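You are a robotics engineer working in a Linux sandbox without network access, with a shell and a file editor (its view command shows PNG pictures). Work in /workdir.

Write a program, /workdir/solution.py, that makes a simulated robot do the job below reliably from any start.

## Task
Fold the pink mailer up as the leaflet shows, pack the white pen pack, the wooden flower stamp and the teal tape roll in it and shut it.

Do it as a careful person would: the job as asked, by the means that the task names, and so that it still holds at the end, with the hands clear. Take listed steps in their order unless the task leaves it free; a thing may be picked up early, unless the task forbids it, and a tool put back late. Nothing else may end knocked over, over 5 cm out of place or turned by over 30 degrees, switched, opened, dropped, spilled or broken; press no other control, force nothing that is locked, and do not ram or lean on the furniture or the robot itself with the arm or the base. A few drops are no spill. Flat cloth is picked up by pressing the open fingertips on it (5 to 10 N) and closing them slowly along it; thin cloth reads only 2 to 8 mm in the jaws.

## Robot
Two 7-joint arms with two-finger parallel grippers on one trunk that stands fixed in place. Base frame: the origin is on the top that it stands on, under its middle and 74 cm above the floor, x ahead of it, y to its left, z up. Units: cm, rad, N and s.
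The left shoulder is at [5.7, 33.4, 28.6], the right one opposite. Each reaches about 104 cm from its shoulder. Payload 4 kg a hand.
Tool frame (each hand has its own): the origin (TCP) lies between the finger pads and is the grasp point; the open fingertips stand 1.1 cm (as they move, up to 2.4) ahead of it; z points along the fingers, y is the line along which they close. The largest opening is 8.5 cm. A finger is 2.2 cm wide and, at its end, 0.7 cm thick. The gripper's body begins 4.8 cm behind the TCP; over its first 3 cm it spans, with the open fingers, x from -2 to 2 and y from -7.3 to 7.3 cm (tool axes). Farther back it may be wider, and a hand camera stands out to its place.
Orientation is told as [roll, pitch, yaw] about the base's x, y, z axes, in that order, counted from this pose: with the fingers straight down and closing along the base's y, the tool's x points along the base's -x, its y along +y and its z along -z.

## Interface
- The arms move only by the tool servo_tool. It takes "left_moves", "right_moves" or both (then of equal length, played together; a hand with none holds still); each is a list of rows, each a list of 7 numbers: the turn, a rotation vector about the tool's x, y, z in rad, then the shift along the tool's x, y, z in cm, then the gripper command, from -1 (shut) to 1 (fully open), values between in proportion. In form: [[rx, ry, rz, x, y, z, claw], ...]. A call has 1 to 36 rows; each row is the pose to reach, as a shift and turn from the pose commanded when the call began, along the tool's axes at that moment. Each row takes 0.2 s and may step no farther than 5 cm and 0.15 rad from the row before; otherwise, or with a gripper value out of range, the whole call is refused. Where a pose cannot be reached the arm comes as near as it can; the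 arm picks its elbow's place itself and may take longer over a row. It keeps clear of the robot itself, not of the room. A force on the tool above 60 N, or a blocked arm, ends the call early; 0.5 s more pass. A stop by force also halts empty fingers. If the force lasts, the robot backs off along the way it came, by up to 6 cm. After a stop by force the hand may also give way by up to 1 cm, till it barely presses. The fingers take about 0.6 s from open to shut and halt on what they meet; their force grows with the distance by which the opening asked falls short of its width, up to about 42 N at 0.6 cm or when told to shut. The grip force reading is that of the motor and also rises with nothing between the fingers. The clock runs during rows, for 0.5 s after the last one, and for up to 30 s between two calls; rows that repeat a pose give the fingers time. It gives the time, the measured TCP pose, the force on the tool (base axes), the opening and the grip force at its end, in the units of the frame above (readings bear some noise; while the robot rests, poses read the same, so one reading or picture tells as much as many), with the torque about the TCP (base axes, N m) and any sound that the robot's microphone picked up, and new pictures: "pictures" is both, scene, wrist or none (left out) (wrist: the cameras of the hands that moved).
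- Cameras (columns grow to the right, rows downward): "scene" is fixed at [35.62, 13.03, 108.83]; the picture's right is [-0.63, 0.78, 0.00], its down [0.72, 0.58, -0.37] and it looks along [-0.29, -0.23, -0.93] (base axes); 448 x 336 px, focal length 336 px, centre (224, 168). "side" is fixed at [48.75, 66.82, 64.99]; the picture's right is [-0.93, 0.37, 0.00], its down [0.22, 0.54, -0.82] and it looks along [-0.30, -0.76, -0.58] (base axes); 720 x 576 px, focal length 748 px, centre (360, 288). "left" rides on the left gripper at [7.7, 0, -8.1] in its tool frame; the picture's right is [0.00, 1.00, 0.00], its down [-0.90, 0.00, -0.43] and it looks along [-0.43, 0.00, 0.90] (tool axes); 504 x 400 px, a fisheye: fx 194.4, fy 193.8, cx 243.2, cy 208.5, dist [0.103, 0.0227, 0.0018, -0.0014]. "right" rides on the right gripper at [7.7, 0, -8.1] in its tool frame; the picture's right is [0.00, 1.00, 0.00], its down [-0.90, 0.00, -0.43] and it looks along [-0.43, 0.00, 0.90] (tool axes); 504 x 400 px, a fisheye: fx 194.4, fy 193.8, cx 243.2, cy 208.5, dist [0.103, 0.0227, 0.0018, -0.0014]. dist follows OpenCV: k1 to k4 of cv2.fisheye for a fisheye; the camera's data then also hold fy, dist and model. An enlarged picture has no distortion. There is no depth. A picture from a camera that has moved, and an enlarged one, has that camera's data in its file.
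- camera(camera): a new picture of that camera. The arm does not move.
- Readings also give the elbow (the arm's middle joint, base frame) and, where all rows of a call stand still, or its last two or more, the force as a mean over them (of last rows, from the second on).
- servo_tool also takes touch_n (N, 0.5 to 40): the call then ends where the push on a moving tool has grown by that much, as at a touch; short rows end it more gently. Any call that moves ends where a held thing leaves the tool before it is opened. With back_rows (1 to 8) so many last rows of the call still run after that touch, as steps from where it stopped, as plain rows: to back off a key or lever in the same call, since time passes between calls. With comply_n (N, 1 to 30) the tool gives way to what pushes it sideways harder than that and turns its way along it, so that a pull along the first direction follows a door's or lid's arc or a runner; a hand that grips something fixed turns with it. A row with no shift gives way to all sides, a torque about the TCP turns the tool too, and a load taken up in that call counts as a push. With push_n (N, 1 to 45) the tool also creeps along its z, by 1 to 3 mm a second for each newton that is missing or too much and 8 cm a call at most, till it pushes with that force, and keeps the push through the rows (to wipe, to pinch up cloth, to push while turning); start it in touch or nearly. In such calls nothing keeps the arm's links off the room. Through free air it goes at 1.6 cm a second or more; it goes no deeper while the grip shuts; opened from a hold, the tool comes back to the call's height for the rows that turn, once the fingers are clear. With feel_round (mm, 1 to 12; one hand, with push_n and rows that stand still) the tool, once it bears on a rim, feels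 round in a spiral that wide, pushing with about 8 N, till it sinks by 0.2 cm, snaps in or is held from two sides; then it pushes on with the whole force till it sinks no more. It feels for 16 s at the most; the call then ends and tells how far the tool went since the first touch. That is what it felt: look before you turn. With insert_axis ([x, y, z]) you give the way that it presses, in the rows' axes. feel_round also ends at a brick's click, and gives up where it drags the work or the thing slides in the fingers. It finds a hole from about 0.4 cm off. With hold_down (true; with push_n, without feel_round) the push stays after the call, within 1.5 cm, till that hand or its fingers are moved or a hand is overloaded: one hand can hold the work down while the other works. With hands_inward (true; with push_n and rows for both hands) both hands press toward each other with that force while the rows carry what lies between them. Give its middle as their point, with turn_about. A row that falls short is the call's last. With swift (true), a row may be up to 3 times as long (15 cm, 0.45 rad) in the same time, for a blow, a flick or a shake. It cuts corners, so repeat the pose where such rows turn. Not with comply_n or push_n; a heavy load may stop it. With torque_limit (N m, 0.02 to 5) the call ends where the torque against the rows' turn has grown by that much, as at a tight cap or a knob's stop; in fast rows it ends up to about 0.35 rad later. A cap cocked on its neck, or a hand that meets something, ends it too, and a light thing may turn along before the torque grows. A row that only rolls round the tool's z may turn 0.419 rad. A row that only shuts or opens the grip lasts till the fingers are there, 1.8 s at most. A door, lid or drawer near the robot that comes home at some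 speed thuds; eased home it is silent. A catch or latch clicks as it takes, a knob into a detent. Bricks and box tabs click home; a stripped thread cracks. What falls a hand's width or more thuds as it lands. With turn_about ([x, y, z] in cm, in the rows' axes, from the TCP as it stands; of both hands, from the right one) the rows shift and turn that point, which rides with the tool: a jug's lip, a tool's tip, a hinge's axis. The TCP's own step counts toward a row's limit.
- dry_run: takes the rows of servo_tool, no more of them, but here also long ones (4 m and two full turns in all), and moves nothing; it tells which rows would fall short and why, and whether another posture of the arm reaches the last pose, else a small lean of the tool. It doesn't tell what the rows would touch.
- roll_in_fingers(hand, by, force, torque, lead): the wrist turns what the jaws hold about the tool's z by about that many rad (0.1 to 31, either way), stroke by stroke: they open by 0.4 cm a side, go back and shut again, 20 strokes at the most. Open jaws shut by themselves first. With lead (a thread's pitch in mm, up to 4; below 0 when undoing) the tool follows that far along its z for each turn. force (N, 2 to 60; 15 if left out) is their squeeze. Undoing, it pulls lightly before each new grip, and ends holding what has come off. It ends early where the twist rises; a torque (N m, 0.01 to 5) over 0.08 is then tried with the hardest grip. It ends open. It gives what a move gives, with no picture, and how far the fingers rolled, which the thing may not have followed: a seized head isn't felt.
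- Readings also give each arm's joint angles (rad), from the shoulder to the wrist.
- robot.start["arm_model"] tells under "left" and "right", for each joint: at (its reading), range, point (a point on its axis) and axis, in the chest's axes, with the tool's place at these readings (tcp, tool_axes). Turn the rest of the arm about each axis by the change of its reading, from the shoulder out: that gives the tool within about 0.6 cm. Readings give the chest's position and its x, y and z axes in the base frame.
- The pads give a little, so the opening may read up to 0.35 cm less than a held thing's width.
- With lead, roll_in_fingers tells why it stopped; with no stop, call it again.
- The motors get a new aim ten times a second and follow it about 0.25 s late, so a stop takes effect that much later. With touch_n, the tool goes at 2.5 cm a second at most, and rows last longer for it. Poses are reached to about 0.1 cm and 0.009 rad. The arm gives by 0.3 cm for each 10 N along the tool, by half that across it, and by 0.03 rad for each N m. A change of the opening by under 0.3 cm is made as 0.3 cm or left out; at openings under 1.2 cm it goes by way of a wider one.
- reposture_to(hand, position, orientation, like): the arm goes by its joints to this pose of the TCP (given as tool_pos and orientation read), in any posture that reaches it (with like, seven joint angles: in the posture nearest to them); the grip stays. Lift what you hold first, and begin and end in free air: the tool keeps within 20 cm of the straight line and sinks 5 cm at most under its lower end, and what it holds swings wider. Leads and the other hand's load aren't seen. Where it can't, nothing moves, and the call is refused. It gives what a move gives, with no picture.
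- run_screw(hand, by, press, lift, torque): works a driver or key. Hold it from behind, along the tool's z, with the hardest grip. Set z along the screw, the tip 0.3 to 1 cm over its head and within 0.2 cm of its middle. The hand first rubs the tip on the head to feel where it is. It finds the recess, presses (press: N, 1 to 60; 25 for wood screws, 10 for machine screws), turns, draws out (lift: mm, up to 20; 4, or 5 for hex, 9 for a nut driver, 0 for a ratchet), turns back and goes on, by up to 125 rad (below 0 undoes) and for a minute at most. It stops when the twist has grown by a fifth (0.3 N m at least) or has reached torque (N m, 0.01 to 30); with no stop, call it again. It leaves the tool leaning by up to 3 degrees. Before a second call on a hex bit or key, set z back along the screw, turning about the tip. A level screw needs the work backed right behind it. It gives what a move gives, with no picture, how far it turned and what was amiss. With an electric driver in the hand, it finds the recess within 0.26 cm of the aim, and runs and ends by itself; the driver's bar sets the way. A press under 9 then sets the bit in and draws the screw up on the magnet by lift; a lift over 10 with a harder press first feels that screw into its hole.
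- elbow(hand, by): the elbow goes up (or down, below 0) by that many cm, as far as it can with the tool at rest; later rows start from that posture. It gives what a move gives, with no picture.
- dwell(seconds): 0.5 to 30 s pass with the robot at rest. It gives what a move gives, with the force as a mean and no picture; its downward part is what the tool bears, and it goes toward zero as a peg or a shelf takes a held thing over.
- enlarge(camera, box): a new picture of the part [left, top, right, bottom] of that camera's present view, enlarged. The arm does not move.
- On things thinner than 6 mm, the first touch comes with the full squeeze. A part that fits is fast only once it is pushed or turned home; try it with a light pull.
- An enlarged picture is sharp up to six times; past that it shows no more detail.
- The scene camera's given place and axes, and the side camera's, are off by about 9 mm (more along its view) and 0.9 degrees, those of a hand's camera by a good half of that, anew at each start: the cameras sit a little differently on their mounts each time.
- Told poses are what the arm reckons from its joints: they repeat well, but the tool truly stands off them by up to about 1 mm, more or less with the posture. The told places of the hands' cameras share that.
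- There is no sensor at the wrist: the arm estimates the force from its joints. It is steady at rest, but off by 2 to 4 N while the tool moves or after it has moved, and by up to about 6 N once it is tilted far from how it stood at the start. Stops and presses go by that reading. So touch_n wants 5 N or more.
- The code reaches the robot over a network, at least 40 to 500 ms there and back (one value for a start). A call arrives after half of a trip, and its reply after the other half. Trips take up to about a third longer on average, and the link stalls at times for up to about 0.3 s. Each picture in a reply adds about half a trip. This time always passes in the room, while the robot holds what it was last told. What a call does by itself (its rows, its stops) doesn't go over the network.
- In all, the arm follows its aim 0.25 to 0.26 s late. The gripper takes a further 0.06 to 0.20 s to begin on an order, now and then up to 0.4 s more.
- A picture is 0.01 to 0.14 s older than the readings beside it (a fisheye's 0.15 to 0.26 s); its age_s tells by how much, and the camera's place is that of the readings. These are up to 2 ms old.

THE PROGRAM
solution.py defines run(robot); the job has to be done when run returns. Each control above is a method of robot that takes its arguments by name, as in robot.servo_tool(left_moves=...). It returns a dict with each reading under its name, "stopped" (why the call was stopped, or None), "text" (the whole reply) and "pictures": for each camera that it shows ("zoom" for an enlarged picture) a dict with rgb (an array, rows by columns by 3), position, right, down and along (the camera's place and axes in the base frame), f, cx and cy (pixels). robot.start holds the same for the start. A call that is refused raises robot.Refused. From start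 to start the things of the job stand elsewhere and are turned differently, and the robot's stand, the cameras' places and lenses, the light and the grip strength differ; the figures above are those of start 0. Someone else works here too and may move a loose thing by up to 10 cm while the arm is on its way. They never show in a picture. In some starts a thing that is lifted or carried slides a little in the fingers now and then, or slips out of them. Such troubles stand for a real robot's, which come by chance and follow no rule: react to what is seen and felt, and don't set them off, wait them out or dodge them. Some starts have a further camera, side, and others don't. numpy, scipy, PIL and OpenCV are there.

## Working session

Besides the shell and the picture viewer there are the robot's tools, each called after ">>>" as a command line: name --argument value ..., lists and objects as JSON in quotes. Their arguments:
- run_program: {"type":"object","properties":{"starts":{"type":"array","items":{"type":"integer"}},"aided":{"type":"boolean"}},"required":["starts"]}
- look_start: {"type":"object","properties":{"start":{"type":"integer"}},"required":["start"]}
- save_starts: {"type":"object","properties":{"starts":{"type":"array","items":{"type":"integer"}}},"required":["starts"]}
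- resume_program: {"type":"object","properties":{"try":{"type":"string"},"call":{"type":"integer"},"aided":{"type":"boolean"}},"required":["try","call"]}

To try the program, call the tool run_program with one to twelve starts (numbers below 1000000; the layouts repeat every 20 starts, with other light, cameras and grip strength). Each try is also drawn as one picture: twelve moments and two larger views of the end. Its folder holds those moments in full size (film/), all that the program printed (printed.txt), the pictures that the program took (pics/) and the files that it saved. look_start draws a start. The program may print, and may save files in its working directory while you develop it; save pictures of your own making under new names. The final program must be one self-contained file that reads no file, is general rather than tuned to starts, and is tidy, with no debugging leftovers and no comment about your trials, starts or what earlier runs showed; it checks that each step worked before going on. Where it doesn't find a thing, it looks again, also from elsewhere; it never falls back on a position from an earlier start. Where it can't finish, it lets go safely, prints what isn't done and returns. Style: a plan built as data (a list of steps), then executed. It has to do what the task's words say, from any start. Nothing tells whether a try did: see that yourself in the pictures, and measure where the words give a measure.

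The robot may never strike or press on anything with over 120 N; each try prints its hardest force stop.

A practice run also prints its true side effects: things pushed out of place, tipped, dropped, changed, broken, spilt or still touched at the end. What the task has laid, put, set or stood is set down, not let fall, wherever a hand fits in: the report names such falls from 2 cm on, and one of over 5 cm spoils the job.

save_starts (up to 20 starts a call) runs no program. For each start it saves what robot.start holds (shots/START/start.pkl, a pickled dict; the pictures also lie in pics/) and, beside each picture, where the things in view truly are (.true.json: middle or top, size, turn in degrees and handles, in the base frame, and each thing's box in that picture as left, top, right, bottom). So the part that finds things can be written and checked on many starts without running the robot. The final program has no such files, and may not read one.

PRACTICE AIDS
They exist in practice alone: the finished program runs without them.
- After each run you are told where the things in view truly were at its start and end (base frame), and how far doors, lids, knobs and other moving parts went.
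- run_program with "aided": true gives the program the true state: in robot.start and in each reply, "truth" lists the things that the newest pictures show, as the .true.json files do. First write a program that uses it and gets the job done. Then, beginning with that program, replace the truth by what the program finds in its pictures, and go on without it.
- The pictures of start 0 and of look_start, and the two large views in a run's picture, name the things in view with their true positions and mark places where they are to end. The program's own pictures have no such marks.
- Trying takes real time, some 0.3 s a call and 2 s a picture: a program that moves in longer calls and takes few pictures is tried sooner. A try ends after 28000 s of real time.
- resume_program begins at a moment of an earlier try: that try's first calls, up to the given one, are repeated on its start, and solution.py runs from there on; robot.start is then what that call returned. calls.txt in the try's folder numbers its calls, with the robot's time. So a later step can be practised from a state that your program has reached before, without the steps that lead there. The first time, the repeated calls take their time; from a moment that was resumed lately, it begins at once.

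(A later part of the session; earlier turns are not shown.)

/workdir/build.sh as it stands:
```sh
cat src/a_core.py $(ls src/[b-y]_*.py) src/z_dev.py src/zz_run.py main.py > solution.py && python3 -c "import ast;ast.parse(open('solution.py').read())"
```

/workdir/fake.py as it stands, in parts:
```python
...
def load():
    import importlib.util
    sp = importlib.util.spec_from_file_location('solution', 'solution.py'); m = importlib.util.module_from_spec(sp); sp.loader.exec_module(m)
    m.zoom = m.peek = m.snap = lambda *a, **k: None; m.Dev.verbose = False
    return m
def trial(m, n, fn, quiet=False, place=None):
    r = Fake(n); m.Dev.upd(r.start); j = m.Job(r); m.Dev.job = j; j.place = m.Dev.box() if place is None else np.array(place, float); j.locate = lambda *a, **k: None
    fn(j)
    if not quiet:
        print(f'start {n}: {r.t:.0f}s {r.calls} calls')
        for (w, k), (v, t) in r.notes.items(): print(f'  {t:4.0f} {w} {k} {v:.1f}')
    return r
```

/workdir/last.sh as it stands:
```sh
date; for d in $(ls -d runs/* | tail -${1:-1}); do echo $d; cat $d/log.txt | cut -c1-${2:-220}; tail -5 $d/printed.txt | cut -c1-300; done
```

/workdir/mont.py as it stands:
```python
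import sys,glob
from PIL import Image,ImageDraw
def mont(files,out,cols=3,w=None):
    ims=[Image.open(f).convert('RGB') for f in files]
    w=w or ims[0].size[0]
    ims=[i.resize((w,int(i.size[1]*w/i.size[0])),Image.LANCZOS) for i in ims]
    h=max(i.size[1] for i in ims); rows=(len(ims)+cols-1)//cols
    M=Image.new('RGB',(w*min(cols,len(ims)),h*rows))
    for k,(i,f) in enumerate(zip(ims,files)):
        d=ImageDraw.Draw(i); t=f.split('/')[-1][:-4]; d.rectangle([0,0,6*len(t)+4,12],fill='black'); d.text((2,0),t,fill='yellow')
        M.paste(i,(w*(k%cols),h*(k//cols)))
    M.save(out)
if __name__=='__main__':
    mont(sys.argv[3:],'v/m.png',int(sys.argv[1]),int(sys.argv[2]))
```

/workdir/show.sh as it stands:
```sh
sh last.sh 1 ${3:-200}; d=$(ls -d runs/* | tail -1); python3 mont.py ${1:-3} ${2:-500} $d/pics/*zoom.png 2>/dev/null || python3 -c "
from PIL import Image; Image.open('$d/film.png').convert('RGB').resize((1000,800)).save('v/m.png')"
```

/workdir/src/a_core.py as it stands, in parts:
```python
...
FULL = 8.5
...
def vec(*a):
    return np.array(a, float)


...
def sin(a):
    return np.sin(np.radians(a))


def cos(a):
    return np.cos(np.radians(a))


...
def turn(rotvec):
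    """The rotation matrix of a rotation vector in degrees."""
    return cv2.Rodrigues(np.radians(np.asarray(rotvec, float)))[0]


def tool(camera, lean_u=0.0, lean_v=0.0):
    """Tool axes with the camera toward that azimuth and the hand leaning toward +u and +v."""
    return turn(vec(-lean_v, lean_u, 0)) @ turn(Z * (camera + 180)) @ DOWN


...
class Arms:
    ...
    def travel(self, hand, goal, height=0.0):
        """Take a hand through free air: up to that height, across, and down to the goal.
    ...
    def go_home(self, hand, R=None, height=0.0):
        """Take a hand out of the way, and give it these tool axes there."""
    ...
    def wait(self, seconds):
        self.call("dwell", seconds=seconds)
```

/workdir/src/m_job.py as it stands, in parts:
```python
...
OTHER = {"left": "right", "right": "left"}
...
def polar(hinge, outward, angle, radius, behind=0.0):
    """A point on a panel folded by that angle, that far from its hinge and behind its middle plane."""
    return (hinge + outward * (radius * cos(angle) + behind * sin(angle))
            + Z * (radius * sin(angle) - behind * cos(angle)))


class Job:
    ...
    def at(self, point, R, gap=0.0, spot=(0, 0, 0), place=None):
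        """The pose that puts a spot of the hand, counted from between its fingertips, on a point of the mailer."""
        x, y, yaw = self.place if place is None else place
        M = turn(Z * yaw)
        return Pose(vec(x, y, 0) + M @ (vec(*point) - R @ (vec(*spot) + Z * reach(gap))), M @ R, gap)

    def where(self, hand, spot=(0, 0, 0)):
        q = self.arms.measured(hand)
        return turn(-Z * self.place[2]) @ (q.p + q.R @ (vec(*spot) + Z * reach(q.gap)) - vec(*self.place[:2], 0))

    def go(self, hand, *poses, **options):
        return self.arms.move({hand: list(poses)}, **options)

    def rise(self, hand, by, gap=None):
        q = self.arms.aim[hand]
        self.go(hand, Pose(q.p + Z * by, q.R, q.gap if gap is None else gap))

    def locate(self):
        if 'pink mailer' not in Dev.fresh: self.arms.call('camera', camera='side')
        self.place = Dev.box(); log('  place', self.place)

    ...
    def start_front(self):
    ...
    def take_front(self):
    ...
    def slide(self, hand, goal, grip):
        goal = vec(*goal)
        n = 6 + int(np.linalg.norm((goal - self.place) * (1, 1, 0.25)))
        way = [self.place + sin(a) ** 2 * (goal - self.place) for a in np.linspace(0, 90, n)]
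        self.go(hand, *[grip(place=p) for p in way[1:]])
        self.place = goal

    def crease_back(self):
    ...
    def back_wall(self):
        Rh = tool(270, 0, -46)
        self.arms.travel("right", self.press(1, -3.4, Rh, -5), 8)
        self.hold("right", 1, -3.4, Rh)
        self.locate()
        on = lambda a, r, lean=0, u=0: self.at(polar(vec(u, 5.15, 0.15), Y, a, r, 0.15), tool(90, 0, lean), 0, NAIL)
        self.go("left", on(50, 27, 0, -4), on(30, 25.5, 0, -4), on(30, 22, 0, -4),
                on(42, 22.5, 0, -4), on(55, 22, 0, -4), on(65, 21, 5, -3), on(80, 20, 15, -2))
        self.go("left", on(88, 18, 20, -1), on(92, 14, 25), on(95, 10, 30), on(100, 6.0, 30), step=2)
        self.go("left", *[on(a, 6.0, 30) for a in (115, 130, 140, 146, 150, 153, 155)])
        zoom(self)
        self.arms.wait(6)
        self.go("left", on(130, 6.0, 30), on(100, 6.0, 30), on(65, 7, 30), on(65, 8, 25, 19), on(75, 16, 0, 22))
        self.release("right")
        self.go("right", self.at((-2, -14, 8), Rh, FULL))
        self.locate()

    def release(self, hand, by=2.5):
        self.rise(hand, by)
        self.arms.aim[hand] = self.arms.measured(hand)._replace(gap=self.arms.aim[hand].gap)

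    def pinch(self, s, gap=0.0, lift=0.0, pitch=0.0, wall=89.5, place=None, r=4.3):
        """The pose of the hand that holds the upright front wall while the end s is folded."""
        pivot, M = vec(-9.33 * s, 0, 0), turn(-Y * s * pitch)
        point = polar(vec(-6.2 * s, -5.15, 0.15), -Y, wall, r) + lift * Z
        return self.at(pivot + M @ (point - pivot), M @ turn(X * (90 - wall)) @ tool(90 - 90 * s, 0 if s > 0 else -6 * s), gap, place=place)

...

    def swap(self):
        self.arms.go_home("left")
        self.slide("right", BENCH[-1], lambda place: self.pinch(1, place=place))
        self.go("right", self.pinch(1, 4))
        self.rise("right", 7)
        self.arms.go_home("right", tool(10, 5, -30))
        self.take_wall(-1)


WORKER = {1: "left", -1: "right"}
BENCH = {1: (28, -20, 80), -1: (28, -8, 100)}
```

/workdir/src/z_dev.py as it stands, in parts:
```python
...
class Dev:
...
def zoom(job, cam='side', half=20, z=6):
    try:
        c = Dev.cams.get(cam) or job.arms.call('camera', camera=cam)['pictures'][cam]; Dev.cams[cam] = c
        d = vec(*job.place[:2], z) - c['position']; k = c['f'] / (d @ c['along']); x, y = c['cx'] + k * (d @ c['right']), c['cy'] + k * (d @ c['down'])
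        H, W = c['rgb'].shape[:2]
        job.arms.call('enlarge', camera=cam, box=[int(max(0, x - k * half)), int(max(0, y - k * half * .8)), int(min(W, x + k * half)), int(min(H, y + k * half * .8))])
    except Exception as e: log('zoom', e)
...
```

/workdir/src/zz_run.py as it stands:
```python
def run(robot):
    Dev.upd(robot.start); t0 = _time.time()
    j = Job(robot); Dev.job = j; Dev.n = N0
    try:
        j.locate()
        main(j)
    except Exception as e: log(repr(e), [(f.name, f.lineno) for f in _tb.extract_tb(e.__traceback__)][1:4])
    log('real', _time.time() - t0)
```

```bash
cd /workdir; python3 - <<'E'
s=open('src/m_job.py').read()
a=s.index('    def pinch('); b=s.index('    def swap(')
s=s[:a]+'''    def pinch(self, s, gap=0.0, lift=0.0, pitch=0.0, wall=90.5, place=None, r=3.8):
        """The pose of the hand that holds the upright front wall while the end s is folded."""
        pivot, M = vec(-13.0 * s, 0, 0), turn(-Y * s * pitch)
        point = polar(vec(-6.2 * s, -5.15, 0.1), -Y, wall, r) + lift * Z
        return self.at(pivot + M @ (point - pivot), M @ turn(X * (90 - wall)) @ tool(90 - 90 * s, -6 * s), gap, place=place)

    def front_wall(self):
        self.arms.go_home("left", tool(350))
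        self.arms.travel("right", self.pinch(1, 3.2, wall=32, r=9, lift=-0.5), 10)
        self.front_wall2()

    def front_wall2(self):
        self.go("right", self.pinch(1, 3.2, wall=32))
        self.go("right", self.pinch(1, 0, wall=32))
        self.slide("right", BENCH[1], lambda place: self.pinch(1, wall=32, place=place))
        self.go("right", *[self.pinch(1, wall=a) for a in (35, 40, 50, 60, 70, 80, 86, 90.5)])

    def nudge_lid(self, s):
        hand, R = WORKER[s], tool(270, 30 * s, 6)
        self.go(hand, self.at((21 * s, 10, 11), R), self.at((8 * s, 11, 14), R))
        self.go(hand, *[self.at((7.5 * s, v, 14), R) for v in (9.5, 8.3, 7.3, 6.5, 5.8, 5.3, 5.1, 5.1, 5.3, 5.6, 5.9, 6.2, 6.5, 6.8, 7.1, 8, 10)],
                self.at((22 * s, 10, 10), R))

    def take_wall(self, s):
        hand = OTHER[WORKER[s]]
        self.arms.travel(hand, self.pinch(s, 5, 6), 14)
        self.locate()
        self.go(hand, self.pinch(s, 5, 5), self.pinch(s, 5))
        self.go(hand, self.pinch(s))

    def ear(self, s, side, top=160):
        """side: -1 for the front wall's ear, 1 for the back wall's."""
        hand, R = WORKER[s], tool(270, 48 * s, -6 - 6 * side)

        def on(a, w, z=1.7):
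            along, ahead = vec(s * cos(a), -side * sin(a), 0), vec(-s * sin(a), -side * cos(a), 0)
            return self.at(vec(9 * s, 5.15 * side, z) + w * along - ahead * (0.15 + 1.1 * abs(cos(a))), R, 0, (0, 0.75 * s, 0))

        self.arms.travel(hand, self.at((17 * s, 0, 3), R), 0 if abs(self.where(hand)[2]) < 5 else 14)
        arc = [(-15, 4.1), (5, 3.9), (25, 3.7), (45, 3.4), (70, 3.2), (90, 3.2), (105, 3.6), (120, 4.1), (135, 4.4), (150, 4.3), (top, 4.2)]
        self.go(hand, on(-22, 7), on(-33, 4.3), *[on(*p) for p in arc])
        self.arms.wait(4)
        self.go(hand, *[on(*p) for p in arc[:3:-1]], self.at((14 * s, 2 * side, 2), R))

    def under(self, s, outer, bend, lean, r=5.3, gap=0.0):
        corner = polar(polar(vec(9.33 * s, -0.5, 0.15), X * s, outer, 7.3), X * s, outer + bend / 2, 0.68)
        return self.at(polar(corner, X * s, outer + bend, r, 0.15), tool(270, lean * s), gap, (0, s * (gap / 2 + 0.7), 0))

    def raise_side(self, s):
        hand, holder = WORKER[s], OTHER[WORKER[s]]
        self.go(hand, self.under(s, 10, 0, 40, 10))
        self.go(holder, *[self.pinch(s, pitch=a) for a in (0.5, 2, 4.5, 7, 8.5, 9)])
        self.go(hand, self.under(s, 12, 0, 40))
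        self.go(holder, *[self.pinch(s, pitch=a) for a in (8.5, 7, 4.5, 2, 0.5, 0)])
        self.go(hand, *[self.under(s, a, 0, 40, r) for a, r in ((25, 4), (40, 2), (55, 0), (70, -1), (80, -1), (86, -1), (86, -1), (70, -1), (55, 0), (40, 2), (28, 4))])

    def roll_side(self, s):
        hand = WORKER[s]

        def astride(lean, gap, back=0.0, z=3.0, tip=0.0):
            return self.at((s * (9.45 + back), tip / 8 - 0.5, z), tool(270, lean * s, -tip), gap, (0, -s * gap / 2, 0))

        self.go(hand, self.under(s, 28, 0, 40), self.under(s, 40, 10, 42), self.under(s, 50, 28, 45), *[self.under(s, 60, 42, 48, gap=g) for g in (0, 2, 4, 6, 7.3, 7.3)])
        self.go(hand, astride(48, 7.3, 4, 6), astride(48, 7.3, 1.5, 4.7), astride(48, 7.3))
        for lean, gap, z, tip in ((38, 6.3, 3, 0), (28, 5.1, 3, 5), (18, 3.8, 3, 10), (9, 2.9, 2.7, 16)):
            self.go(hand, astride(lean, gap, 0, z, tip))
        self.go(hand, astride(2, 2.6, 0, 2.3, 22), astride(0, 2.6, 0, 1.9, 22))
        self.go(hand, *[astride(0, gap, 0, z, 22) for gap, z in ((2.2, 2), (1.8, 2.15), (1.4, 2.3), (1.0, 2.45), (1.0, 2.6), (1.0, 2.75))])
        self.go(hand, *[astride(0, 1.0, 0, z, 22) for z in (2.2, 1.8, 1.5, 1.2, 1.0, 0.8)])
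        self.go(hand, astride(0, 1.0, 0, 2.2, 22)._replace(gap=3))
        self.rise(hand, 8)

'''+s[b:]
open('src/m_job.py','w').write(s)
E
cat > main.py <<'E'
N0 = 53
def main(j):
    j.front_wall2(); j.ear(1,-1); j.ear(1,1); j.raise_side(1); j.nudge_lid(1); zoom(j); j.roll_side(1); zoom(j)
    if Dev.T['pink mailer right outer wall']['now']<85: return
    j.go('left', j.at((20,-6,14), tool(270))); j.swap(); j.ear(-1,-1); j.ear(-1,1); j.raise_side(-1); zoom(j); j.roll_side(-1); zoom(j)
E
sh build.sh; cat > k1.py <<'E'
from fake import *
m=load()
def f(j):
    j.arms.go_home("right",m.tool(0)); j.arms.go_home("left",m.tool(0)); j.start_front(); j.take_front(); j.crease_back(); j.back_wall(); j.front_wall()
    j.ear(1, -1); j.ear(1, 1); j.raise_side(1); j.nudge_lid(1); j.roll_side(1); j.go('left', j.at((20,-6,14), m.tool(270))); j.swap(); j.ear(-1, -1); j.ear(-1, 1); j.raise_side(-1); j.roll_side(-1)
trial(m,7,f)
E
python3 k1.py
```

```text
start 7: 317s 103 calls
    11  right reposture 0.0
    21  left reposture 0.0
    37 start_front:264 pry:255 L.camera~R.box 0.9
    39 start_front:264 pry:255 L.camera~R.body 0.4
    39 start_front:264 pry:255 L.camera~R.knuckle 0.1
    52 take_front:274 right reposture 0.0
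    72 take_front:279 left reposture 0.0
    85 crease_back:293 L.body~R.knuckle 0.3
    88 crease_back:295 L.body~R.knuckle 0.3
    90 crease_back:296 L.body~R.knuckle 1.0
   112 back_wall:306 right reposture 0.0
   150 front_wall:332 left reposture 0.0
   161 front_wall:333 R joint6 4.1
   161 front_wall:333 right reposture 0.0
   209 nudge_lid:344 L joint4 0.0
   215 nudge_lid:345 left REACH -0.4
   215 nudge_lid:345 L joint4 0.0
   227 roll_side:391 L.body~R.camera 1.0
   257 swap:402 right reposture 0.0
   309 roll_side:391 L.camera~R.body 1.0
```

```bash
cd /workdir; sed -i 's/hand, R = WORKER\[s\], tool(270, 30 \* s, 6)/hand, R = WORKER[s], tool(270, 27 * s, 3)/; s/self.at((21 \* s, 10, 11), R)/self.at((21 * s, 9, 11), R)/; s/self.at((22 \* s, 10, 10), R))/self.at((21 * s, 9.5, 11), R))/' src/m_job.py; sh build.sh; python3 k1.py | tail -5
```

```text
   161 front_wall:333 R joint6 4.1
   161 front_wall:333 right reposture 0.0
   227 roll_side:391 L.body~R.camera 1.0
   257 swap:402 right reposture 0.0
   309 roll_side:391 L.camera~R.body 1.0
```

>>> resume_program --try "031_start7" --call 53 --aided true

```text
start 7: the program ran to its end; ended at 233 s after 33 calls; force stops 0; side effects: mailer front is still touched; picture: runs/041_start7/film.png
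truly, at the start (base frame, cm): pink mailer middle [22.4, -19.7, 0.2], turned 72.0 degrees; white pen pack middle [9.0, 14.7, 1.8], turned 95.0 degrees; pink mailer inside top [22.0, -19.5, 0.3], turned 72.0 degrees; wooden flower stamp middle [21.9, 14.0, 1.8], turned -175.0 degrees; teal tape roll middle [29.3, 18.2, 1.7], turned 95.0 degrees; pink mailer right inner wall middle [28.6, 0.2, 0.2], turned to 0.0 degrees (shut 90.0, open 0.0); pink mailer right wall top middle [27.5, -3.5, 0.2], turned to 0.0 degrees (shut 90.0, open 0.0); pink mailer front wall middle [30.7, -22.3, 0.2], turned to -0.0 degrees (shut 90.0, open 0.0); pink mailer right front ear middle [34.0, -11.5, 0.2], turned to -0.0 degrees (shut 90.0, open 0.0); pink mailer right outer wall middle [26.3, -7.3, 0.2], turned to -0.0 degrees (shut 90.0, open 0.0); pink mailer left front ear middle [27.2, -33.0, 0.2], turned to -0.0 degrees (shut 90.0, open 0.0); order board middle [17.0, 15.5, 0.5], turned 95.0 degrees; pink mailer right back ear middle [17.5, -6.3, 0.2], turned to 0.0 degrees (shut 90.0, open 0.0); pink mailer left outer wall middle [18.4, -32.1, 0.2], turned to -0.0 degrees (shut 90.0, open 0.0); pink mailer left wall top middle [17.2, -35.9, 0.2], turned to 0.0 degrees (shut 90.0, open 0.0)
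truly, at the end (base frame, cm): pink mailer middle [28.0, -20.0, 0.3], turned 80.0 degrees; white pen pack middle [9.0, 14.7, 1.8], turned 95.0 degrees; pink mailer inside top [27.6, -20.0, 0.5], turned 80.0 degrees; wooden flower stamp middle [21.9, 14.0, 1.8], turned -175.0 degrees; teal tape roll middle [29.3, 18.2, 1.7], turned 95.0 degrees; pink mailer left front ear middle [31.0, -32.1, 3.7], turned to -0.0 degrees (shut 90.0, open 0.0); pink mailer front wall middle [33.0, -21.0, 3.9], turned to 89.8 degrees (shut 90.0, open 0.0); pink mailer right lid wing middle [20.6, -7.8, 11.9], turned to 1.4 degrees (shut 90.0, open 0.0); pink mailer right back ear middle [25.4, -9.6, 4.5], turned to 68.3 degrees (shut 90.0, open 0.0); pink mailer right front ear middle [32.4, -11.9, 4.0], turned to 92.8 degrees (shut 90.0, open 0.0); pink mailer left outer wall middle [25.6, -32.8, 0.2], turned to 1.0 degrees (shut 90.0, open 0.0); pink mailer right inner wall middle [30.9, -3.9, 4.2], turned to 71.4 degrees (shut 90.0, open 0.0); pink mailer lid middle [18.6, -18.5, 11.8], turned to -2.0 degrees (shut 90.0, open 0.0); pink mailer right outer wall middle [30.3, -7.2, 0.4], turned to -1.3 degrees (shut 90.0, open 0.0); pink mailer left wall top middle [24.9, -36.7, 0.2], turned to 0.8 degrees (shut 90.0, open 0.0); pink mailer left back ear middle [19.2, -29.9, 3.2], turned to -13.2 degrees (shut 90.0, open 0.0)
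truly, parts that move: pink mailer right inner wall turns from 90 (shut) to 0 (open) degrees: 0 at the start, 0 to 135.9 on the way, 71.4 at the end; pink mailer right wall top turns from 90 (shut) to 0 (open) degrees: 0 at the start, 0 to 56.3 on the way, 27.3 at the end; pink mailer front wall turns from 90 (shut) to 0 (open) degrees: -0 at the start, -0 to 90.1 on the way, 89.8 at the end; pink mailer right front ear turns from 90 (shut) to 0 (open) degrees: -0 at the start, -0 to 158.8 on the way, 92.8 at the end; pink mailer right outer wall turns from 90 (shut) to 0 (open) degrees: -0 at the start, -6 to 11.9 on the way, -1.3 at the end; pink mailer left front ear turns from 90 (shut) to 0 (open) degrees: -0 at the start, -0.1 to -0 on the way, -0 at the end; pink mailer right back ear turns from 90 (shut) to 0 (open) degrees: 0 at the start, -32 to 148 on the way, 68.3 at the end; pink mailer left outer wall turns from 90 (shut) to 0 (open) degrees: -0 at the start, -0 to 3 on the way, 1 at the end
```

```bash
cd /workdir; sh show.sh 4 400 150
```

```text
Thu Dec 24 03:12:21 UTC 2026
runs/041_start7
  place [ 23.1 -18.5  68.9]
#54 158s R(-6.2,-8.4,2.1|3.2) F(2,7,1) d(0.0,0.0,0|0) bw=87 fw=27 lbe=-15
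#55 160s R(-6.2,-8.4,2.1|0.3) F(2,6,3) d(-0.1,-0.1,0|0) bw=84 fw=32
#56 163s R(-4.2,-14.6,2.1|0.3) F(1,6,0) d(0.2,-5.3,11|0) bw=81
#57 166s R(-6.2,-5.1,3.9|0.3) F(1,0,4) d(-0.1,-0.0,-0|0) bw=79 fw=90
#59 172s L(5.9,-2.7,1.1|0.0) F(-1,3,-1) d(-0.1,-0.1,-0|0) bw=80 rbe=-15 rfe=159
#60 177s L(6.0,-2.8,1.1|0.0) F(-1,3,-1) R(-6.2,-5.1,3.9|0.3) F(2,-2,3) d(-0.1,-0.0,-1|0) 
#61 180s L(14.1,-2.2,2.0|0.0) F(-2,2,-2) d(-0.1,-0.0,-0|0) rfe=93
#63 186s L(6.0,2.5,1.1|0.0) F(-1,0,0) d(-0.1,0.2,0|0) bw=81 rbe=148
#64 191s L(6.0,2.5,1.1|0.0) F(-0,1,-0) R(-6.2,-5.1,3.9|0.3) F(-1,2,4) d(-0.1,0.1,0|0) bw=74 rbe=147
#65 193s L(14.1,1.8,2.0|0.0) F(-4,2,-2) d(-0.1,-0.0,-0|0) bw=75 rbe=85 rfe=75
#66 195s L(27.7,-0.5,2.7|0.0) F(-2,3,-1) d(-0.1,-0.0,-0|0) rbe-
#67 197s R(-6.9,-5.1,4.9|0.3) F(3,1,1) d(-0.3,-0.1,-1|8) lbe=-14 low=3 lwt=4 rfe-
#68 198s L(22.9,-0.6,2.3|0.0) F(1,1,-0) d(-0.4,-0.1,-0|8) 
#69 201s R(-6.3,-5.1,3.8|0.3) F(-2,0,3) d(-0.2,-0.0,-0|0) lbe=-13 rfe=75 riw=7 row=12 rwt=8 low- lwt-
#70 204s L(20.5,-0.6,5.2|0.0) F(-2,2,1) d(-0.1,-0.0,-0|0) bw=76 rbe=85 riw=6 row=2 rwt=56
#71 206s L(8.0,10.9,14.0|0.0) F(4,1,-0) d(-0.2,0.2,1|1) rfe- riw- row- rwt-
#72 211s L(21.0,9.5,11.0|0.0) F(-1,2,-0) d(-0.1,0.1,0|1) bw=83 l=-3 rfe=75 riw=6 rbe-
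#75 216s L(15.0,-0.6,9.1|7.4) F(-2,2,1) d(-0.1,-0.0,-0|1) rbe=85 riw=5 rwt=51 l-
#76 218s L(6.2,-0.7,6.4|6.9) F(-14,-0,14) d(0.3,-0.0,-1|2) bw=82 low=2 l=-2 rfe=102 riw=136 row=-6 rwt=5 lbe-
#77 219s L(6.5,-0.7,5.2|6.1) F(-7,-0,7) d(0.4,-0.0,-1|2) rfe=96 riw=129 rwt=12
#78 220s L(7.0,-0.3,4.4|5.0) F(-5,-2,3) d(0.2,0.1,-0|1) bw=80 lbe=-13 rbe=80 rfe=93 riw=112 row=-5 rwt=26 low- l-
#79 221s L(7.6,0.4,3.7|3.8) F(-3,-2,1) d(-0.2,0.3,1|1) bw=75 rbe=71 riw=94 row=-3 rwt=40
#80 223s L(8.0,1.3,2.9|2.9) F(-1,-3,2) d(-0.1,0.2,1|1) bw=72 rbe=66 riw=91 row=-2 rwt=45
#81 224s L(8.1,2.1,2.0|2.5) F(-3,-1,3) d(-0.1,0.1,0|1) bw=70 rbe=61 riw=94 row=-3 rwt=46 lbe-
#82 227s L(8.9,2.1,2.7|1.0) F(-1,-1,-0) d(-0.1,0.1,0|1) riw=88 rwt=45 row-
#83 229s L(8.6,2.0,1.2|0.9) F(-6,-2,6) d(0.1,0.0,-0|1) rbe=66 riw=116 row=-4 rwt=31
#84 231s L(8.8,2.0,2.4|2.9) F(-3,-2,1) d(0.1,0.0,-0|1) rbe=53 riw=106 rwt=27
#85 232s L(9.0,2.1,10.3|3.0) F(-1,-1,-0) d(0.0,0.0,-0|1) lbe=-13 l=-2 rbe=68 riw=71 bw- row- rwt-
real 213.26676416397095
```

```bash
cd /workdir; python3 - <<'E'
s=open('src/m_job.py').read()
def rep(a,b):
    global s
    assert a in s, a
    s=s.replace(a,b)
rep('''        self.go("left", *[on(a, 6.0, 30) for a in (115, 130, 140, 146, 150, 153, 155)])
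        zoom(self)
        self.arms.wait(6)
        self.go("left", on(130, 6.0, 30), on(100, 6.0, 30), on(65, 7, 30), on(65, 8, 25, 19), on(75, 16, 0, 22))
        self.release("right")
        self.go("right", self.at((-2, -14, 8), Rh, FULL))
''','''        self.go("left", *[on(a, 6.0, 30) for a in (115, 130, 140, 145)])
        self.release("right", 1.5)
        self.go("right", self.at((1, -7, 3), Rh, FULL), self.at((-2, -22, 9), Rh, FULL))
        self.go("left", *[on(a, 6.0, 30) for a in (150, 155, 160, 164, 168, 171)])
        zoom(self)
        self.arms.wait(6)
        self.go("left", *[on(a, 6.0, 30) for a in (150, 130, 112, 100, 94, 88, 80)], on(65, 7, 30), on(65, 8, 25, 19), on(75, 16, 0, 22))
''')
a=s.index('    def nudge_lid('); b=s.index('    def take_wall(')
s=s[:a]+'''    def nudge_lid(self, s):
        hand, R = WORKER[s], tool(270, 30 * s, 6)
        self.go(hand, *[self.at(p, R) for p in ((17 * s, 0, 8), (13 * s, 1, 18.5), (13 * s, 12, 18.5), (8 * s, 12, 14))])
        self.go(hand, *[self.at((7.5 * s, v, 14), R) for v in (10.5, 9.3, 8.3, 7.3, 6.5, 5.8, 5.3, 5.3, 5.6, 5.9, 6.2, 6.5, 6.8, 7.5, 9)])
        self.go(hand, self.at((13 * s, 9, 18.5), R), self.at((13 * s, 0, 18.5), R))

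'''+s[b:]
a=s.index('    def ear('); b=s.index('    def under(')
s=s[:a]+'''    def ear(self, s, side, give=0.0):
        """side: -1 for the front wall's ear, 1 for the back wall's."""
        hand, R = WORKER[s], tool(270, 48 * s)

        def on(a, w):
            along, ahead = vec(s * cos(a), -side * sin(a), 0), vec(-s * sin(a), -side * cos(a), 0)
            point = vec(9 * s, (5.15 + give) * side, 1.7) + w * along - ahead * (0.15 + 1.1 * abs(cos(a)))
            return self.at(point, tool(270, 48 * s, -0.5 * max(a - 135, 0) * (side > 0)), 0, (0, 0.75 * s, 0))

        self.arms.travel(hand, self.at((17 * s, 0, 3), R), 0 if abs(self.where(hand)[2]) < 5 else 14)
        arc = [(-25, 4.1), (-10, 4.0), (5, 3.9), (25, 3.7), (45, 3.4), (70, 3.2), (90, 3.2), (105, 3.4), (120, 3.7), (135, 4.0), (150, 4.2), (161, 4.2)]
        self.go(hand, on(-32, 7.5), on(-45, 4.3), *[on(*p) for p in arc])
        self.arms.wait(4)
        self.go(hand, *[on(*p) for p in arc[:4:-1]], self.at((14 * s, 2 * side, 2), R))

'''+s[b:]
rep('''        self.go(hand, *[self.under(s, a, 0, 40, r) for a, r in ((25, 4), (40, 2), (55, 0), (70, -1), (80, -1), (86, -1), (86, -1), (70, -1), (55, 0), (40, 2), (28, 4))])
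''','')
rep('self.under(s, 28, 0, 40), self.under(s, 40, 10, 42), self.under(s, 50, 28, 45),','self.under(s, 25, 15, 42), self.under(s, 45, 28, 45),')
open('src/m_job.py','w').write(s)
E
cat > main.py <<'E'
N0 = 33
def main(j):
    j.back_wall(); j.front_wall(); j.ear(1,-1); j.ear(1,1,0.4); j.nudge_lid(1); j.raise_side(1); zoom(j); j.roll_side(1); zoom(j)
    if Dev.T['pink mailer right outer wall']['now']<85: return
    j.go('left', j.at((20,-6,14), tool(270))); j.swap(); j.ear(-1,-1); j.ear(-1,1); j.raise_side(-1); zoom(j); j.roll_side(-1); zoom(j)
E
sh build.sh; sed -i 's/j.raise_side(1); j.nudge_lid(1);/j.nudge_lid(1); j.raise_side(1);/' k1.py;  python3 k1.py | tail -n +13
```

```text
   153 front_wall:333 left reposture 0.0
   164 front_wall:334 R joint6 4.1
   164 front_wall:334 right reposture 0.0
   190 ear:367 left REACH -0.2
   190 ear:367 L joint4 0.0
   229 roll_side:392 L.body~R.camera 1.0
   259 swap:403 right reposture 0.0
   269 swap:404 take_wall:351 left reposture 0.0
   289 ear:367 R joint4 0.2
   319 roll_side:392 L.camera~R.body 1.0
```

>>> resume_program --try "021_start7" --call 33 --aided true

```text
start 7: the program ran to its end; ended at 184 s after 30 calls; force stops 0; side effects: mailer front is still touched; picture: runs/042_start7/film.png
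truly, at the start (base frame, cm): pink mailer middle [22.4, -19.7, 0.2], turned 72.0 degrees; white pen pack middle [9.0, 14.7, 1.8], turned 95.0 degrees; pink mailer inside top [22.0, -19.5, 0.3], turned 72.0 degrees; wooden flower stamp middle [21.9, 14.0, 1.8], turned -175.0 degrees; teal tape roll middle [29.3, 18.2, 1.7], turned 95.0 degrees; pink mailer right inner wall middle [28.6, 0.2, 0.2], turned to 0.0 degrees (shut 90.0, open 0.0); pink mailer right wall top middle [27.5, -3.5, 0.2], turned to 0.0 degrees (shut 90.0, open 0.0); pink mailer front wall middle [30.7, -22.3, 0.2], turned to -0.0 degrees (shut 90.0, open 0.0); pink mailer right front ear middle [34.0, -11.5, 0.2], turned to -0.0 degrees (shut 90.0, open 0.0); pink mailer right outer wall middle [26.3, -7.3, 0.2], turned to -0.0 degrees (shut 90.0, open 0.0); pink mailer left front ear middle [27.2, -33.0, 0.2], turned to -0.0 degrees (shut 90.0, open 0.0); order board middle [17.0, 15.5, 0.5], turned 95.0 degrees; pink mailer right back ear middle [17.5, -6.3, 0.2], turned to 0.0 degrees (shut 90.0, open 0.0); pink mailer left outer wall middle [18.4, -32.1, 0.2], turned to -0.0 degrees (shut 90.0, open 0.0); pink mailer left wall top middle [17.2, -35.9, 0.2], turned to 0.0 degrees (shut 90.0, open 0.0)
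truly, at the end (base frame, cm): pink mailer middle [28.0, -19.9, 0.3], turned 80.0 degrees; white pen pack middle [9.0, 14.7, 1.8], turned 95.0 degrees; pink mailer inside top [27.6, -19.8, 0.4], turned 80.0 degrees; wooden flower stamp middle [21.9, 14.0, 1.8], turned -175.0 degrees; teal tape roll middle [29.3, 18.2, 1.7], turned 95.0 degrees; pink mailer left front ear middle [31.1, -31.9, 3.8], turned to 0.0 degrees (shut 90.0, open 0.0); pink mailer right back ear middle [23.6, -7.7, 3.4], turned to -0.4 degrees (shut 90.0, open 0.0); pink mailer front wall middle [33.1, -20.8, 4.0], turned to 89.1 degrees (shut 90.0, open 0.0); pink mailer right wall top middle [30.9, -3.2, 0.3], turned to -0.1 degrees (shut 90.0, open 0.0); pink mailer left outer wall middle [25.8, -32.7, 0.3], turned to 0.2 degrees (shut 90.0, open 0.0); pink mailer right inner wall middle [31.6, 0.6, 0.3], turned to -0.1 degrees (shut 90.0, open 0.0); pink mailer right outer wall middle [30.2, -7.1, 0.3], turned to 0.0 degrees (shut 90.0, open 0.0); pink mailer right lid wing middle [20.3, -7.6, 11.5], turned to 0.3 degrees (shut 90.0, open 0.0); pink mailer left back ear middle [19.7, -29.9, 3.4], turned to -0.4 degrees (shut 90.0, open 0.0); pink mailer left wall top middle [25.1, -36.7, 0.3], turned to -0.0 degrees (shut 90.0, open 0.0); pink mailer back wall middle [21.6, -18.8, 3.6], turned to 69.2 degrees (shut 90.0, open 0.0)
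truly, parts that move: pink mailer right inner wall turns from 90 (shut) to 0 (open) degrees: 0 at the start, -0.1 to 0 on the way, -0.1 at the end; pink mailer right wall top turns from 90 (shut) to 0 (open) degrees: 0 at the start, -0.1 to 0 on the way, -0.1 at the end; pink mailer front wall turns from 90 (shut) to 0 (open) degrees: -0 at the start, -0 to 89.2 on the way, 89.1 at the end; pink mailer right front ear turns from 90 (shut) to 0 (open) degrees: -0 at the start, -0 to 160.2 on the way, 93.2 at the end; pink mailer right outer wall turns from 90 (shut) to 0 (open) degrees: -0 at the start, -0 to 0.1 on the way, 0 at the end; pink mailer left front ear turns from 90 (shut) to 0 (open) degrees: -0 at the start, -0 to -0 on the way, 0 at the end; pink mailer right back ear turns from 90 (shut) to 0 (open) degrees: 0 at the start, -8.2 to 0.3 on the way, -0.4 at the end; pink mailer left outer wall turns from 90 (shut) to 0 (open) degrees: -0 at the start, -0 to 0.2 on the way, 0.2 at the end
```

```bash
cd /workdir; sh show.sh 3 500 150
```

```text
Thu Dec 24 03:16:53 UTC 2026
runs/042_start7
  place [ 22.9 -18.5  68.9]
#35 104s rep right 0.02 
#37 108s R(1.0,-3.4,1.0|8.5) F(2,4,14) d(0.0,-0.1,0|0) bw=34 fw=27
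#38 110s R(1.0,-3.4,1.0|8.5) F(2,3,24) d(0.0,-0.1,0|0) 
  place [ 23.  -18.5  68.9]
#39 113s L(-2.0,9.8,19.6|0.0) F(-0,3,1) d(0.0,0.0,0|0) bw=76 l=6 tf=2
#40 116s L(0.0,5.3,5.4|0.0) F(-2,4,1) d(0.0,0.0,0|0) bw=99 l=16 tf-
#41 118s L(-0.1,1.7,3.5|0.0) F(3,12,8) d(0.0,0.0,0|0) bw=140 lbe=-8 l=-8 rbe=-8
#42 119s R(1.0,-3.3,1.7|8.5) F(2,3,1) d(-0.0,-0.5,0|0) bw=139 l=-12
#43 122s R(-2.1,-22.0,9.0|8.5) F(0,6,1) d(-0.0,-0.5,0|0) bw=140 lbe=-7 rbe=-7 l-
#44 124s L(-0.0,0.2,0.7|0.0) F(-0,2,2) d(-0.0,-6.3,-4|0) bw=81 fw=26 lbe- rbe-
#47 132s L(-0.0,0.1,0.7|0.0) F(-0,2,1) R(-2.1,-22.0,9.0|8.5) F(0,6,2) d(-0.0,-6.3,-4|0) 
#48 137s L(21.9,10.6,15.5|0.0) F(1,0,-0) d(-0.0,-6.3,-4|0) bw=76
  place [ 28.9  -20.8   65.13]
#49 139s L(31.0,11.0,19.6|0.0) F(-0,-1,0) d(0.0,0.0,0|0) 
#50 149s rep left 0.07 
#52 156s rep right 0.02 
#54 159s R(-6.3,-8.3,2.1|3.2) F(3,5,1) d(0.0,0.0,0|0) 
#55 161s R(-6.2,-8.4,2.1|0.3) F(1,6,3) d(0.1,-0.2,0|1) bw=74 fw=31
#56 164s R(-3.5,-8.6,2.0|0.3) F(1,6,2) d(0.4,1.0,15|0) bw=71
#57 167s R(-6.2,-5.1,4.0|0.3) F(2,-2,2) d(0.1,0.0,-0|1) bw=69 fw=89
#59 174s L(5.8,-2.7,1.1|0.0) F(-1,4,-1) d(0.1,-0.1,0|1) rfe=160
#60 179s L(5.9,-2.7,1.1|0.0) F(-1,4,-1) R(-6.2,-5.2,4.0|0.3) F(2,-1,2) d(0.1,-0.1,0|1) 
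#61 181s L(14.0,-2.0,2.0|0.0) F(-2,2,-1) d(0.1,0.0,0|1) rfe=93
#63 184s L(15.5,9.3,1.4|0.0) F(-1,0,0) d(0.1,0.0,0|1) rfe- >> left hand out of reach, approached as far as the arm can: row 3 (row 3: joint 4 at its e
Failed('out of reach') [('main', 515), ('ear', 367), ('go', 221)]
real 118.55626344680786
```

```bash
cd /workdir; python3 - <<'E'
s=open('src/m_job.py').read()
def rep(a,b):
    global s
    assert a in s, a
    s=s.replace(a,b)
rep('''        self.go("left", *[on(a, 6.0, 30) for a in (115, 130, 140, 145)])
        self.release("right", 1.5)
        self.go("right", self.at((1, -7, 3), Rh, FULL), self.at((-2, -22, 9), Rh, FULL))
        self.go("left", *[on(a, 6.0, 30) for a in (150, 155, 160, 164, 168, 171)])
        zoom(self)
        self.arms.wait(6)
        self.go("left", *[on(a, 6.0, 30) for a in (150, 130, 112, 100, 94, 88, 80)], on(65, 7, 30), on(65, 8, 25, 19), on(75, 16, 0, 22))
''','''        self.go("left", *[on(a, 6.0, 30) for a in (115, 130, 140, 146, 150, 153, 155)])
        self.arms.wait(6)
        self.go("left", *[on(a, 6.0, 30) for a in (130, 112, 100, 94, 88, 80)], on(65, 7, 30), on(65, 8, 25, 19), on(75, 16, 0, 22))
        self.release("right")
        self.go("right", self.at((-2, -14, 8), Rh, FULL))
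''')
rep("arc = [(-25, 4.1), (-10, 4.0), (5, 3.9)","arc = [(-15, 4.1), (5, 3.9)")
rep("on(-32, 7.5), on(-45, 4.3)","on(-22, 7), on(-33, 4.3)")
open('src/m_job.py','w').write(s)
E
cat > main.py <<'E'
N0 = 61
def main(j):
    j.place=vec(*BENCH[1]); j.arms.aim['right']=j.pinch(1)
    j.ear(1,1,0.4); j.nudge_lid(1); j.raise_side(1); zoom(j); j.roll_side(1); zoom(j)
    if Dev.T['pink mailer right outer wall']['now']<85: return
    j.go('left', j.at((20,-6,14), tool(270))); j.swap(); j.ear(-1,-1); j.ear(-1,1); j.raise_side(-1); zoom(j); j.roll_side(-1); zoom(j)
E
sh build.sh
```

```text
(no output)
```

>>> resume_program --try "041_start7" --call 61 --aided true

```text
start 7: the program ran to its end; ended at 322 s after 65 calls; force stops 0; side effects: mailer front is still touched; picture: runs/043_start7/film.png
truly, at the start (base frame, cm): pink mailer middle [22.4, -19.7, 0.2], turned 72.0 degrees; white pen pack middle [9.0, 14.7, 1.8], turned 95.0 degrees; pink mailer inside top [22.0, -19.5, 0.3], turned 72.0 degrees; wooden flower stamp middle [21.9, 14.0, 1.8], turned -175.0 degrees; teal tape roll middle [29.3, 18.2, 1.7], turned 95.0 degrees; pink mailer right inner wall middle [28.6, 0.2, 0.2], turned to 0.0 degrees (shut 90.0, open 0.0); pink mailer right wall top middle [27.5, -3.5, 0.2], turned to 0.0 degrees (shut 90.0, open 0.0); pink mailer front wall middle [30.7, -22.3, 0.2], turned to -0.0 degrees (shut 90.0, open 0.0); pink mailer right front ear middle [34.0, -11.5, 0.2], turned to -0.0 degrees (shut 90.0, open 0.0); pink mailer right outer wall middle [26.3, -7.3, 0.2], turned to -0.0 degrees (shut 90.0, open 0.0); pink mailer left front ear middle [27.2, -33.0, 0.2], turned to -0.0 degrees (shut 90.0, open 0.0); order board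 middle [17.0, 15.5, 0.5], turned 95.0 degrees; pink mailer right back ear middle [17.5, -6.3, 0.2], turned to 0.0 degrees (shut 90.0, open 0.0); pink mailer left outer wall middle [18.4, -32.1, 0.2], turned to -0.0 degrees (shut 90.0, open 0.0); pink mailer left wall top middle [17.2, -35.9, 0.2], turned to 0.0 degrees (shut 90.0, open 0.0)
truly, at the end (base frame, cm): pink mailer middle [27.7, -8.2, 0.2], turned 99.0 degrees; white pen pack middle [9.0, 14.7, 1.8], turned 95.0 degrees; pink mailer inside top [27.3, -8.2, 0.3], turned 99.0 degrees; wooden flower stamp middle [21.9, 14.0, 1.8], turned -175.0 degrees; teal tape roll middle [29.3, 18.2, 1.7], turned 95.0 degrees; pink mailer right front ear middle [29.0, 1.2, 3.7], turned to 89.5 degrees (shut 90.0, open 0.0); pink mailer left lid wing middle [24.2, -19.8, 12.3], turned to 0.0 degrees (shut 90.0, open 0.0); pink mailer left wall top middle [29.2, -17.1, 7.4], turned to 92.3 degrees (shut 90.0, open 0.0); pink mailer right wall top middle [26.2, 0.7, 7.5], turned to 86.1 degrees (shut 90.0, open 0.0); pink mailer right inner wall middle [26.3, 0.4, 4.0], turned to 93.3 degrees (shut 90.0, open 0.0); pink mailer right outer wall middle [26.2, 1.1, 3.9], turned to 89.6 degrees (shut 90.0, open 0.0); pink mailer front wall middle [32.8, -7.3, 3.8], turned to 90.2 degrees (shut 90.0, open 0.0); pink mailer left inner wall middle [29.1, -16.7, 3.9], turned to 87.1 degrees (shut 90.0, open 0.0); pink mailer left outer wall middle [29.2, -17.4, 3.8], turned to 89.6 degrees (shut 90.0, open 0.0); pink mailer right back ear middle [23.4, 0.2, 3.7], turned to 89.5 degrees (shut 90.0, open 0.0); pink mailer left back ear middle [26.3, -17.5, 3.7], turned to 89.5 degrees (shut 90.0, open 0.0)
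truly, parts that move: pink mailer right inner wall turns from 90 (shut) to 0 (open) degrees: 0 at the start, 0 to 109.3 on the way, 93.3 at the end; pink mailer right wall top turns from 90 (shut) to 0 (open) degrees: 0 at the start, 0 to 92.2 on the way, 86.1 at the end; pink mailer front wall turns from 90 (shut) to 0 (open) degrees: -0 at the start, -0 to 90.3 on the way, 90.2 at the end; pink mailer right front ear turns from 90 (shut) to 0 (open) degrees: -0 at the start, -0 to 158.8 on the way, 89.5 at the end; pink mailer right outer wall turns from 90 (shut) to 0 (open) degrees: -0 at the start, -0.1 to 90.4 on the way, 89.6 at the end; pink mailer left front ear turns from 90 (shut) to 0 (open) degrees: -0 at the start, -0.1 to 158.8 on the way, 89.5 at the end; pink mailer right back ear turns from 90 (shut) to 0 (open) degrees: 0 at the start, -14.8 to 155.5 on the way, 89.5 at the end; pink mailer left outer wall turns from 90 (shut) to 0 (open) degrees: -0 at the start, -0 to 90.3 on the way, 89.6 at the end
```

```bash
cd /workdir; sh show.sh 4 400 150
```

```text
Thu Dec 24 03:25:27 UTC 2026
runs/043_start7
  place [ 28.   -20.1   79.76]
#63 186s L(5.9,3.1,1.1|0.0) F(-2,1,-1) d(-0.1,0.2,0|0) bw=76 fw=90 lbe=-15 rbe=156 rfe=93
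#64 190s L(5.9,3.1,1.1|0.0) F(-1,-0,-2) R(-6.3,-5.1,3.9|0.3) F(1,2,4) d(-0.1,0.1,0|0) bw=73 rbe=155
#65 193s L(14.0,2.0,2.0|0.0) F(-4,2,-1) d(-0.1,-0.0,-0|0) rbe=90 bw-
#66 196s L(7.9,12.1,14.0|0.0) F(2,2,2) d(-0.1,0.1,0|0) bw=73 rfe-
#67 200s L(7.5,8.9,14.0|0.0) F(2,1,2) d(-0.3,0.2,2|0) bw=85 l=-3 tf=-2
#68 203s L(12.9,0.0,18.5|0.0) F(-0,2,-0) d(-0.1,0.1,0|0) rfe=93 rbe-
#69 205s L(27.5,-0.3,2.7|0.0) F(-2,3,-0) d(-0.1,0.1,-0|0) tf-
#70 207s R(-7.0,-5.2,5.0|0.3) F(2,-0,4) d(-0.4,-0.1,-0|8) bw=84 low=3 lwt=4
#71 209s L(22.9,-0.5,2.3|0.0) F(0,2,-0) d(-0.4,-0.1,-0|8) rfe-
#72 212s R(-6.3,-5.1,3.9|0.3) F(1,0,2) d(-0.1,0.1,0|0) riw=7 row=12 rwt=8 low- lwt-
#75 216s L(15.1,-0.5,9.1|7.4) F(-2,1,-0) d(-0.1,-0.0,-0|0) rbe=90 rfe=93 riw=4 row=74 rwt=5 l-
#76 218s L(7.0,-0.5,5.7|7.4) F(-0,1,0) d(-0.1,0.1,0|0) l=-3 rbe=91 riw=12 row=90 rwt=68 lbe-
#77 219s L(7.0,-0.6,5.0|6.3) F(-1,3,-0) d(-0.1,-0.0,-0|0) bw=83 l=-2 rbe=90 riw=10 row=89 rwt=90
#78 221s L(7.1,-0.0,4.3|5.0) F(-1,-1,1) d(-0.1,0.1,0|0) bw=84 lbe=-15 rbe=89 riw=30 rwt=92 l-
#79 222s L(7.6,0.7,3.6|3.8) F(-2,-1,2) d(-0.1,0.1,0|0) riw=51
#80 223s L(8.0,1.4,2.9|2.7) F(-1,-2,2) d(-0.1,0.1,0|0) rfe=89 riw=68
#81 225s L(8.1,2.1,2.2|2.5) F(0,-1,8) d(-0.1,0.1,-0|0) rbe=90 rfe=90 riw=74 row=90 rwt=90
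#82 227s L(9.0,2.2,2.6|1.0) F(-4,-1,-4) d(-0.0,0.1,0|1) riw=109 rwt=71
#83 230s L(8.9,2.2,1.4|1.0) F(-0,1,1) d(-0.1,0.1,0|0) bw=88 riw=94 rwt=85 >> heard: click | stopped in row 6 (left hand): the held thing left the tool
#84 231s L(8.8,2.1,1.3|1.0) F(-0,1,10) d(-0.1,0.1,0|0) riw=93 rwt=86
#85 232s L(9.0,2.1,2.3|3.0) F(-1,-2,-0) d(-0.1,-0.0,-0|0) bw=89 rwt=87
#86 234s L(8.9,2.2,10.2|3.0) F(-0,-1,-0) d(-0.1,-0.0,-0|0) rbe=89 bw-
#88 237s L(20.0,-6.0,14.0|0.0) F(-1,2,1) d(-0.1,0.1,-0|0) bw=89 rbe- riw- row-
#89 239s L(32.0,1.6,19.6|0.0) F(-0,-0,0) d(-0.1,-0.0,-0|0) riw=93
#90 244s R(7.6,-4.8,3.9|0.3) F(1,-1,3) d(11.7,2.1,20|0) 
#91 245s R(-6.3,-5.1,3.9|4.0) F(2,-1,1) d(-0.1,0.0,-0|0) 
#92 247s R(-6.2,-5.1,10.9|4.0) F(2,-1,-0) d(-0.1,0.0,-0|0) tf=-2 rfe- riw-
#93 249s R(-26.3,-11.5,17.6|4.0) F(2,-0,2) d(-0.1,0.0,0|0) rbe=90 rfe=90 riw=93 row=90 bw- fw- lbe-
#94 253s rep right 0.04 
  place [28.  -8.1 99.9]
#96 258s L(6.2,-5.2,3.9|5.0) F(0,1,2) d(0.0,0.0,0|0) bw=89 fw=90
#97 260s L(6.2,-5.1,3.9|0.3) F(0,1,1) d(0.0,0.0,0|0) rwt=86
#99 266s R(-5.9,-2.6,1.2|0.0) F(1,2,2) d(0.0,0.0,0|0) lbe=-15 lfe=159 tf-
#100 271s L(6.2,-5.1,3.9|0.3) F(-0,0,1) R(-5.9,-2.6,1.2|0.0) F(2,3,2) d(0.0,0.0,0|0) 
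#101 274s R(-14.1,-1.9,2.0|0.0) F(3,-1,2) d(0.0,0.0,0|0) lfe=93 bw-
#103 279s R(-6.0,2.7,1.2|0.0) F(5,1,0) d(0.0,0.2,-1|0) bw=89 lbe=155
#104 284s L(6.2,-5.1,3.9|0.3) F(1,2,1) R(-5.9,2.7,1.2|0.0) F(3,2,0) d(0.0,0.1,-0|0) lbe=156
#105 287s R(-14.1,2.0,2.0|0.0) F(4,0,2) d(0.0,0.0,0|0) lbe=91 bw-
#106 288s R(-27.7,-0.5,2.7|0.0) F(4,0,1) d(0.0,0.0,0|0) bw=89 lbe- lfe-
#107 291s L(6.9,-5.1,4.9|0.3) F(-0,2,-2) d(0.1,-0.0,0|9) fw=89
#108 292s R(-22.9,-0.5,2.4|0.0) F(4,-0,3) d(0.1,-0.0,0|9) rfe=89
#109 294s L(6.1,-5.1,3.9|0.3) F(1,0,2) d(-0.1,0.0,0|0) fw=90 liw=8 low=12 lwt=8 rfe=90
#111 298s R(-15.0,-0.5,9.1|7.3) F(3,1,3) d(-0.1,0.0,0|0) lfe=93 liw=4 low=74 lwt=5 bw-
#112 300s R(-7.0,-0.5,5.8|7.4) F(2,-0,4) d(0.0,0.1,-0|0) lbe=91 liw=12 low=90 lwt=68 rbe-
#113 302s R(-7.0,-0.5,5.0|6.2) F(3,2,3) d(0.0,0.0,-0|0) liw=10 lwt=89 rbe=90
#114 303s R(-7.2,0.0,4.2|5.1) F(2,-1,2) d(0.0,0.1,-1|0) lfe=92 liw=20 lwt=99
#115 304s R(-7.6,0.7,3.7|3.9) F(3,-2,2) d(0.0,0.1,-1|0) lbe=90 liw=41 >> stopped in row 2 (right hand): the held thing left the tool; the commanded po
#116 306s R(-7.6,0.7,3.6|3.9) F(2,-1,3) d(-0.1,0.1,-0|0) 
#117 307s R(-8.0,1.4,2.9|2.9) F(3,-2,2) d(-0.1,0.2,-1|0) lfe=91 liw=57 >> stopped in row 2 (right hand): the held thing left the tool; the commanded p
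#118 308s R(-8.0,1.4,2.9|2.9) F(3,-1,2) d(-0.1,0.2,-1|0) 
#119 310s R(-8.1,1.9,2.4|2.7) F(3,-0,5) d(0.1,0.3,-1|0) liw=64 lwt=98 >> stopped in row 3 (right hand): the held thing left the tool; the commanded po
#120 312s R(-8.1,2.0,2.3|2.8) F(1,-1,11) d(0.1,0.3,-1|0) liw=65 lwt=96
#121 314s R(-8.9,2.3,2.6|1.0) F(5,-3,-2) d(-0.0,0.4,-1|1) lfe=90 liw=109 lwt=71
#122 317s R(-8.9,2.2,1.3|1.1) F(1,2,3) d(0.1,0.3,-1|0) liw=87 lwt=92 >> heard: click | stopped in row 6 (right hand): the held thing left the tool; th
#123 318s R(-8.9,2.2,1.2|1.1) F(3,5,15) d(0.1,0.3,-1|0) 
#124 320s R(-8.9,2.2,2.2|3.0) F(2,1,1) d(-0.0,0.3,-1|0) 
#125 321s R(-9.0,2.2,10.3|3.0) F(0,0,-1) d(-0.0,0.3,-1|0) lfe-
real 380.70625734329224
```

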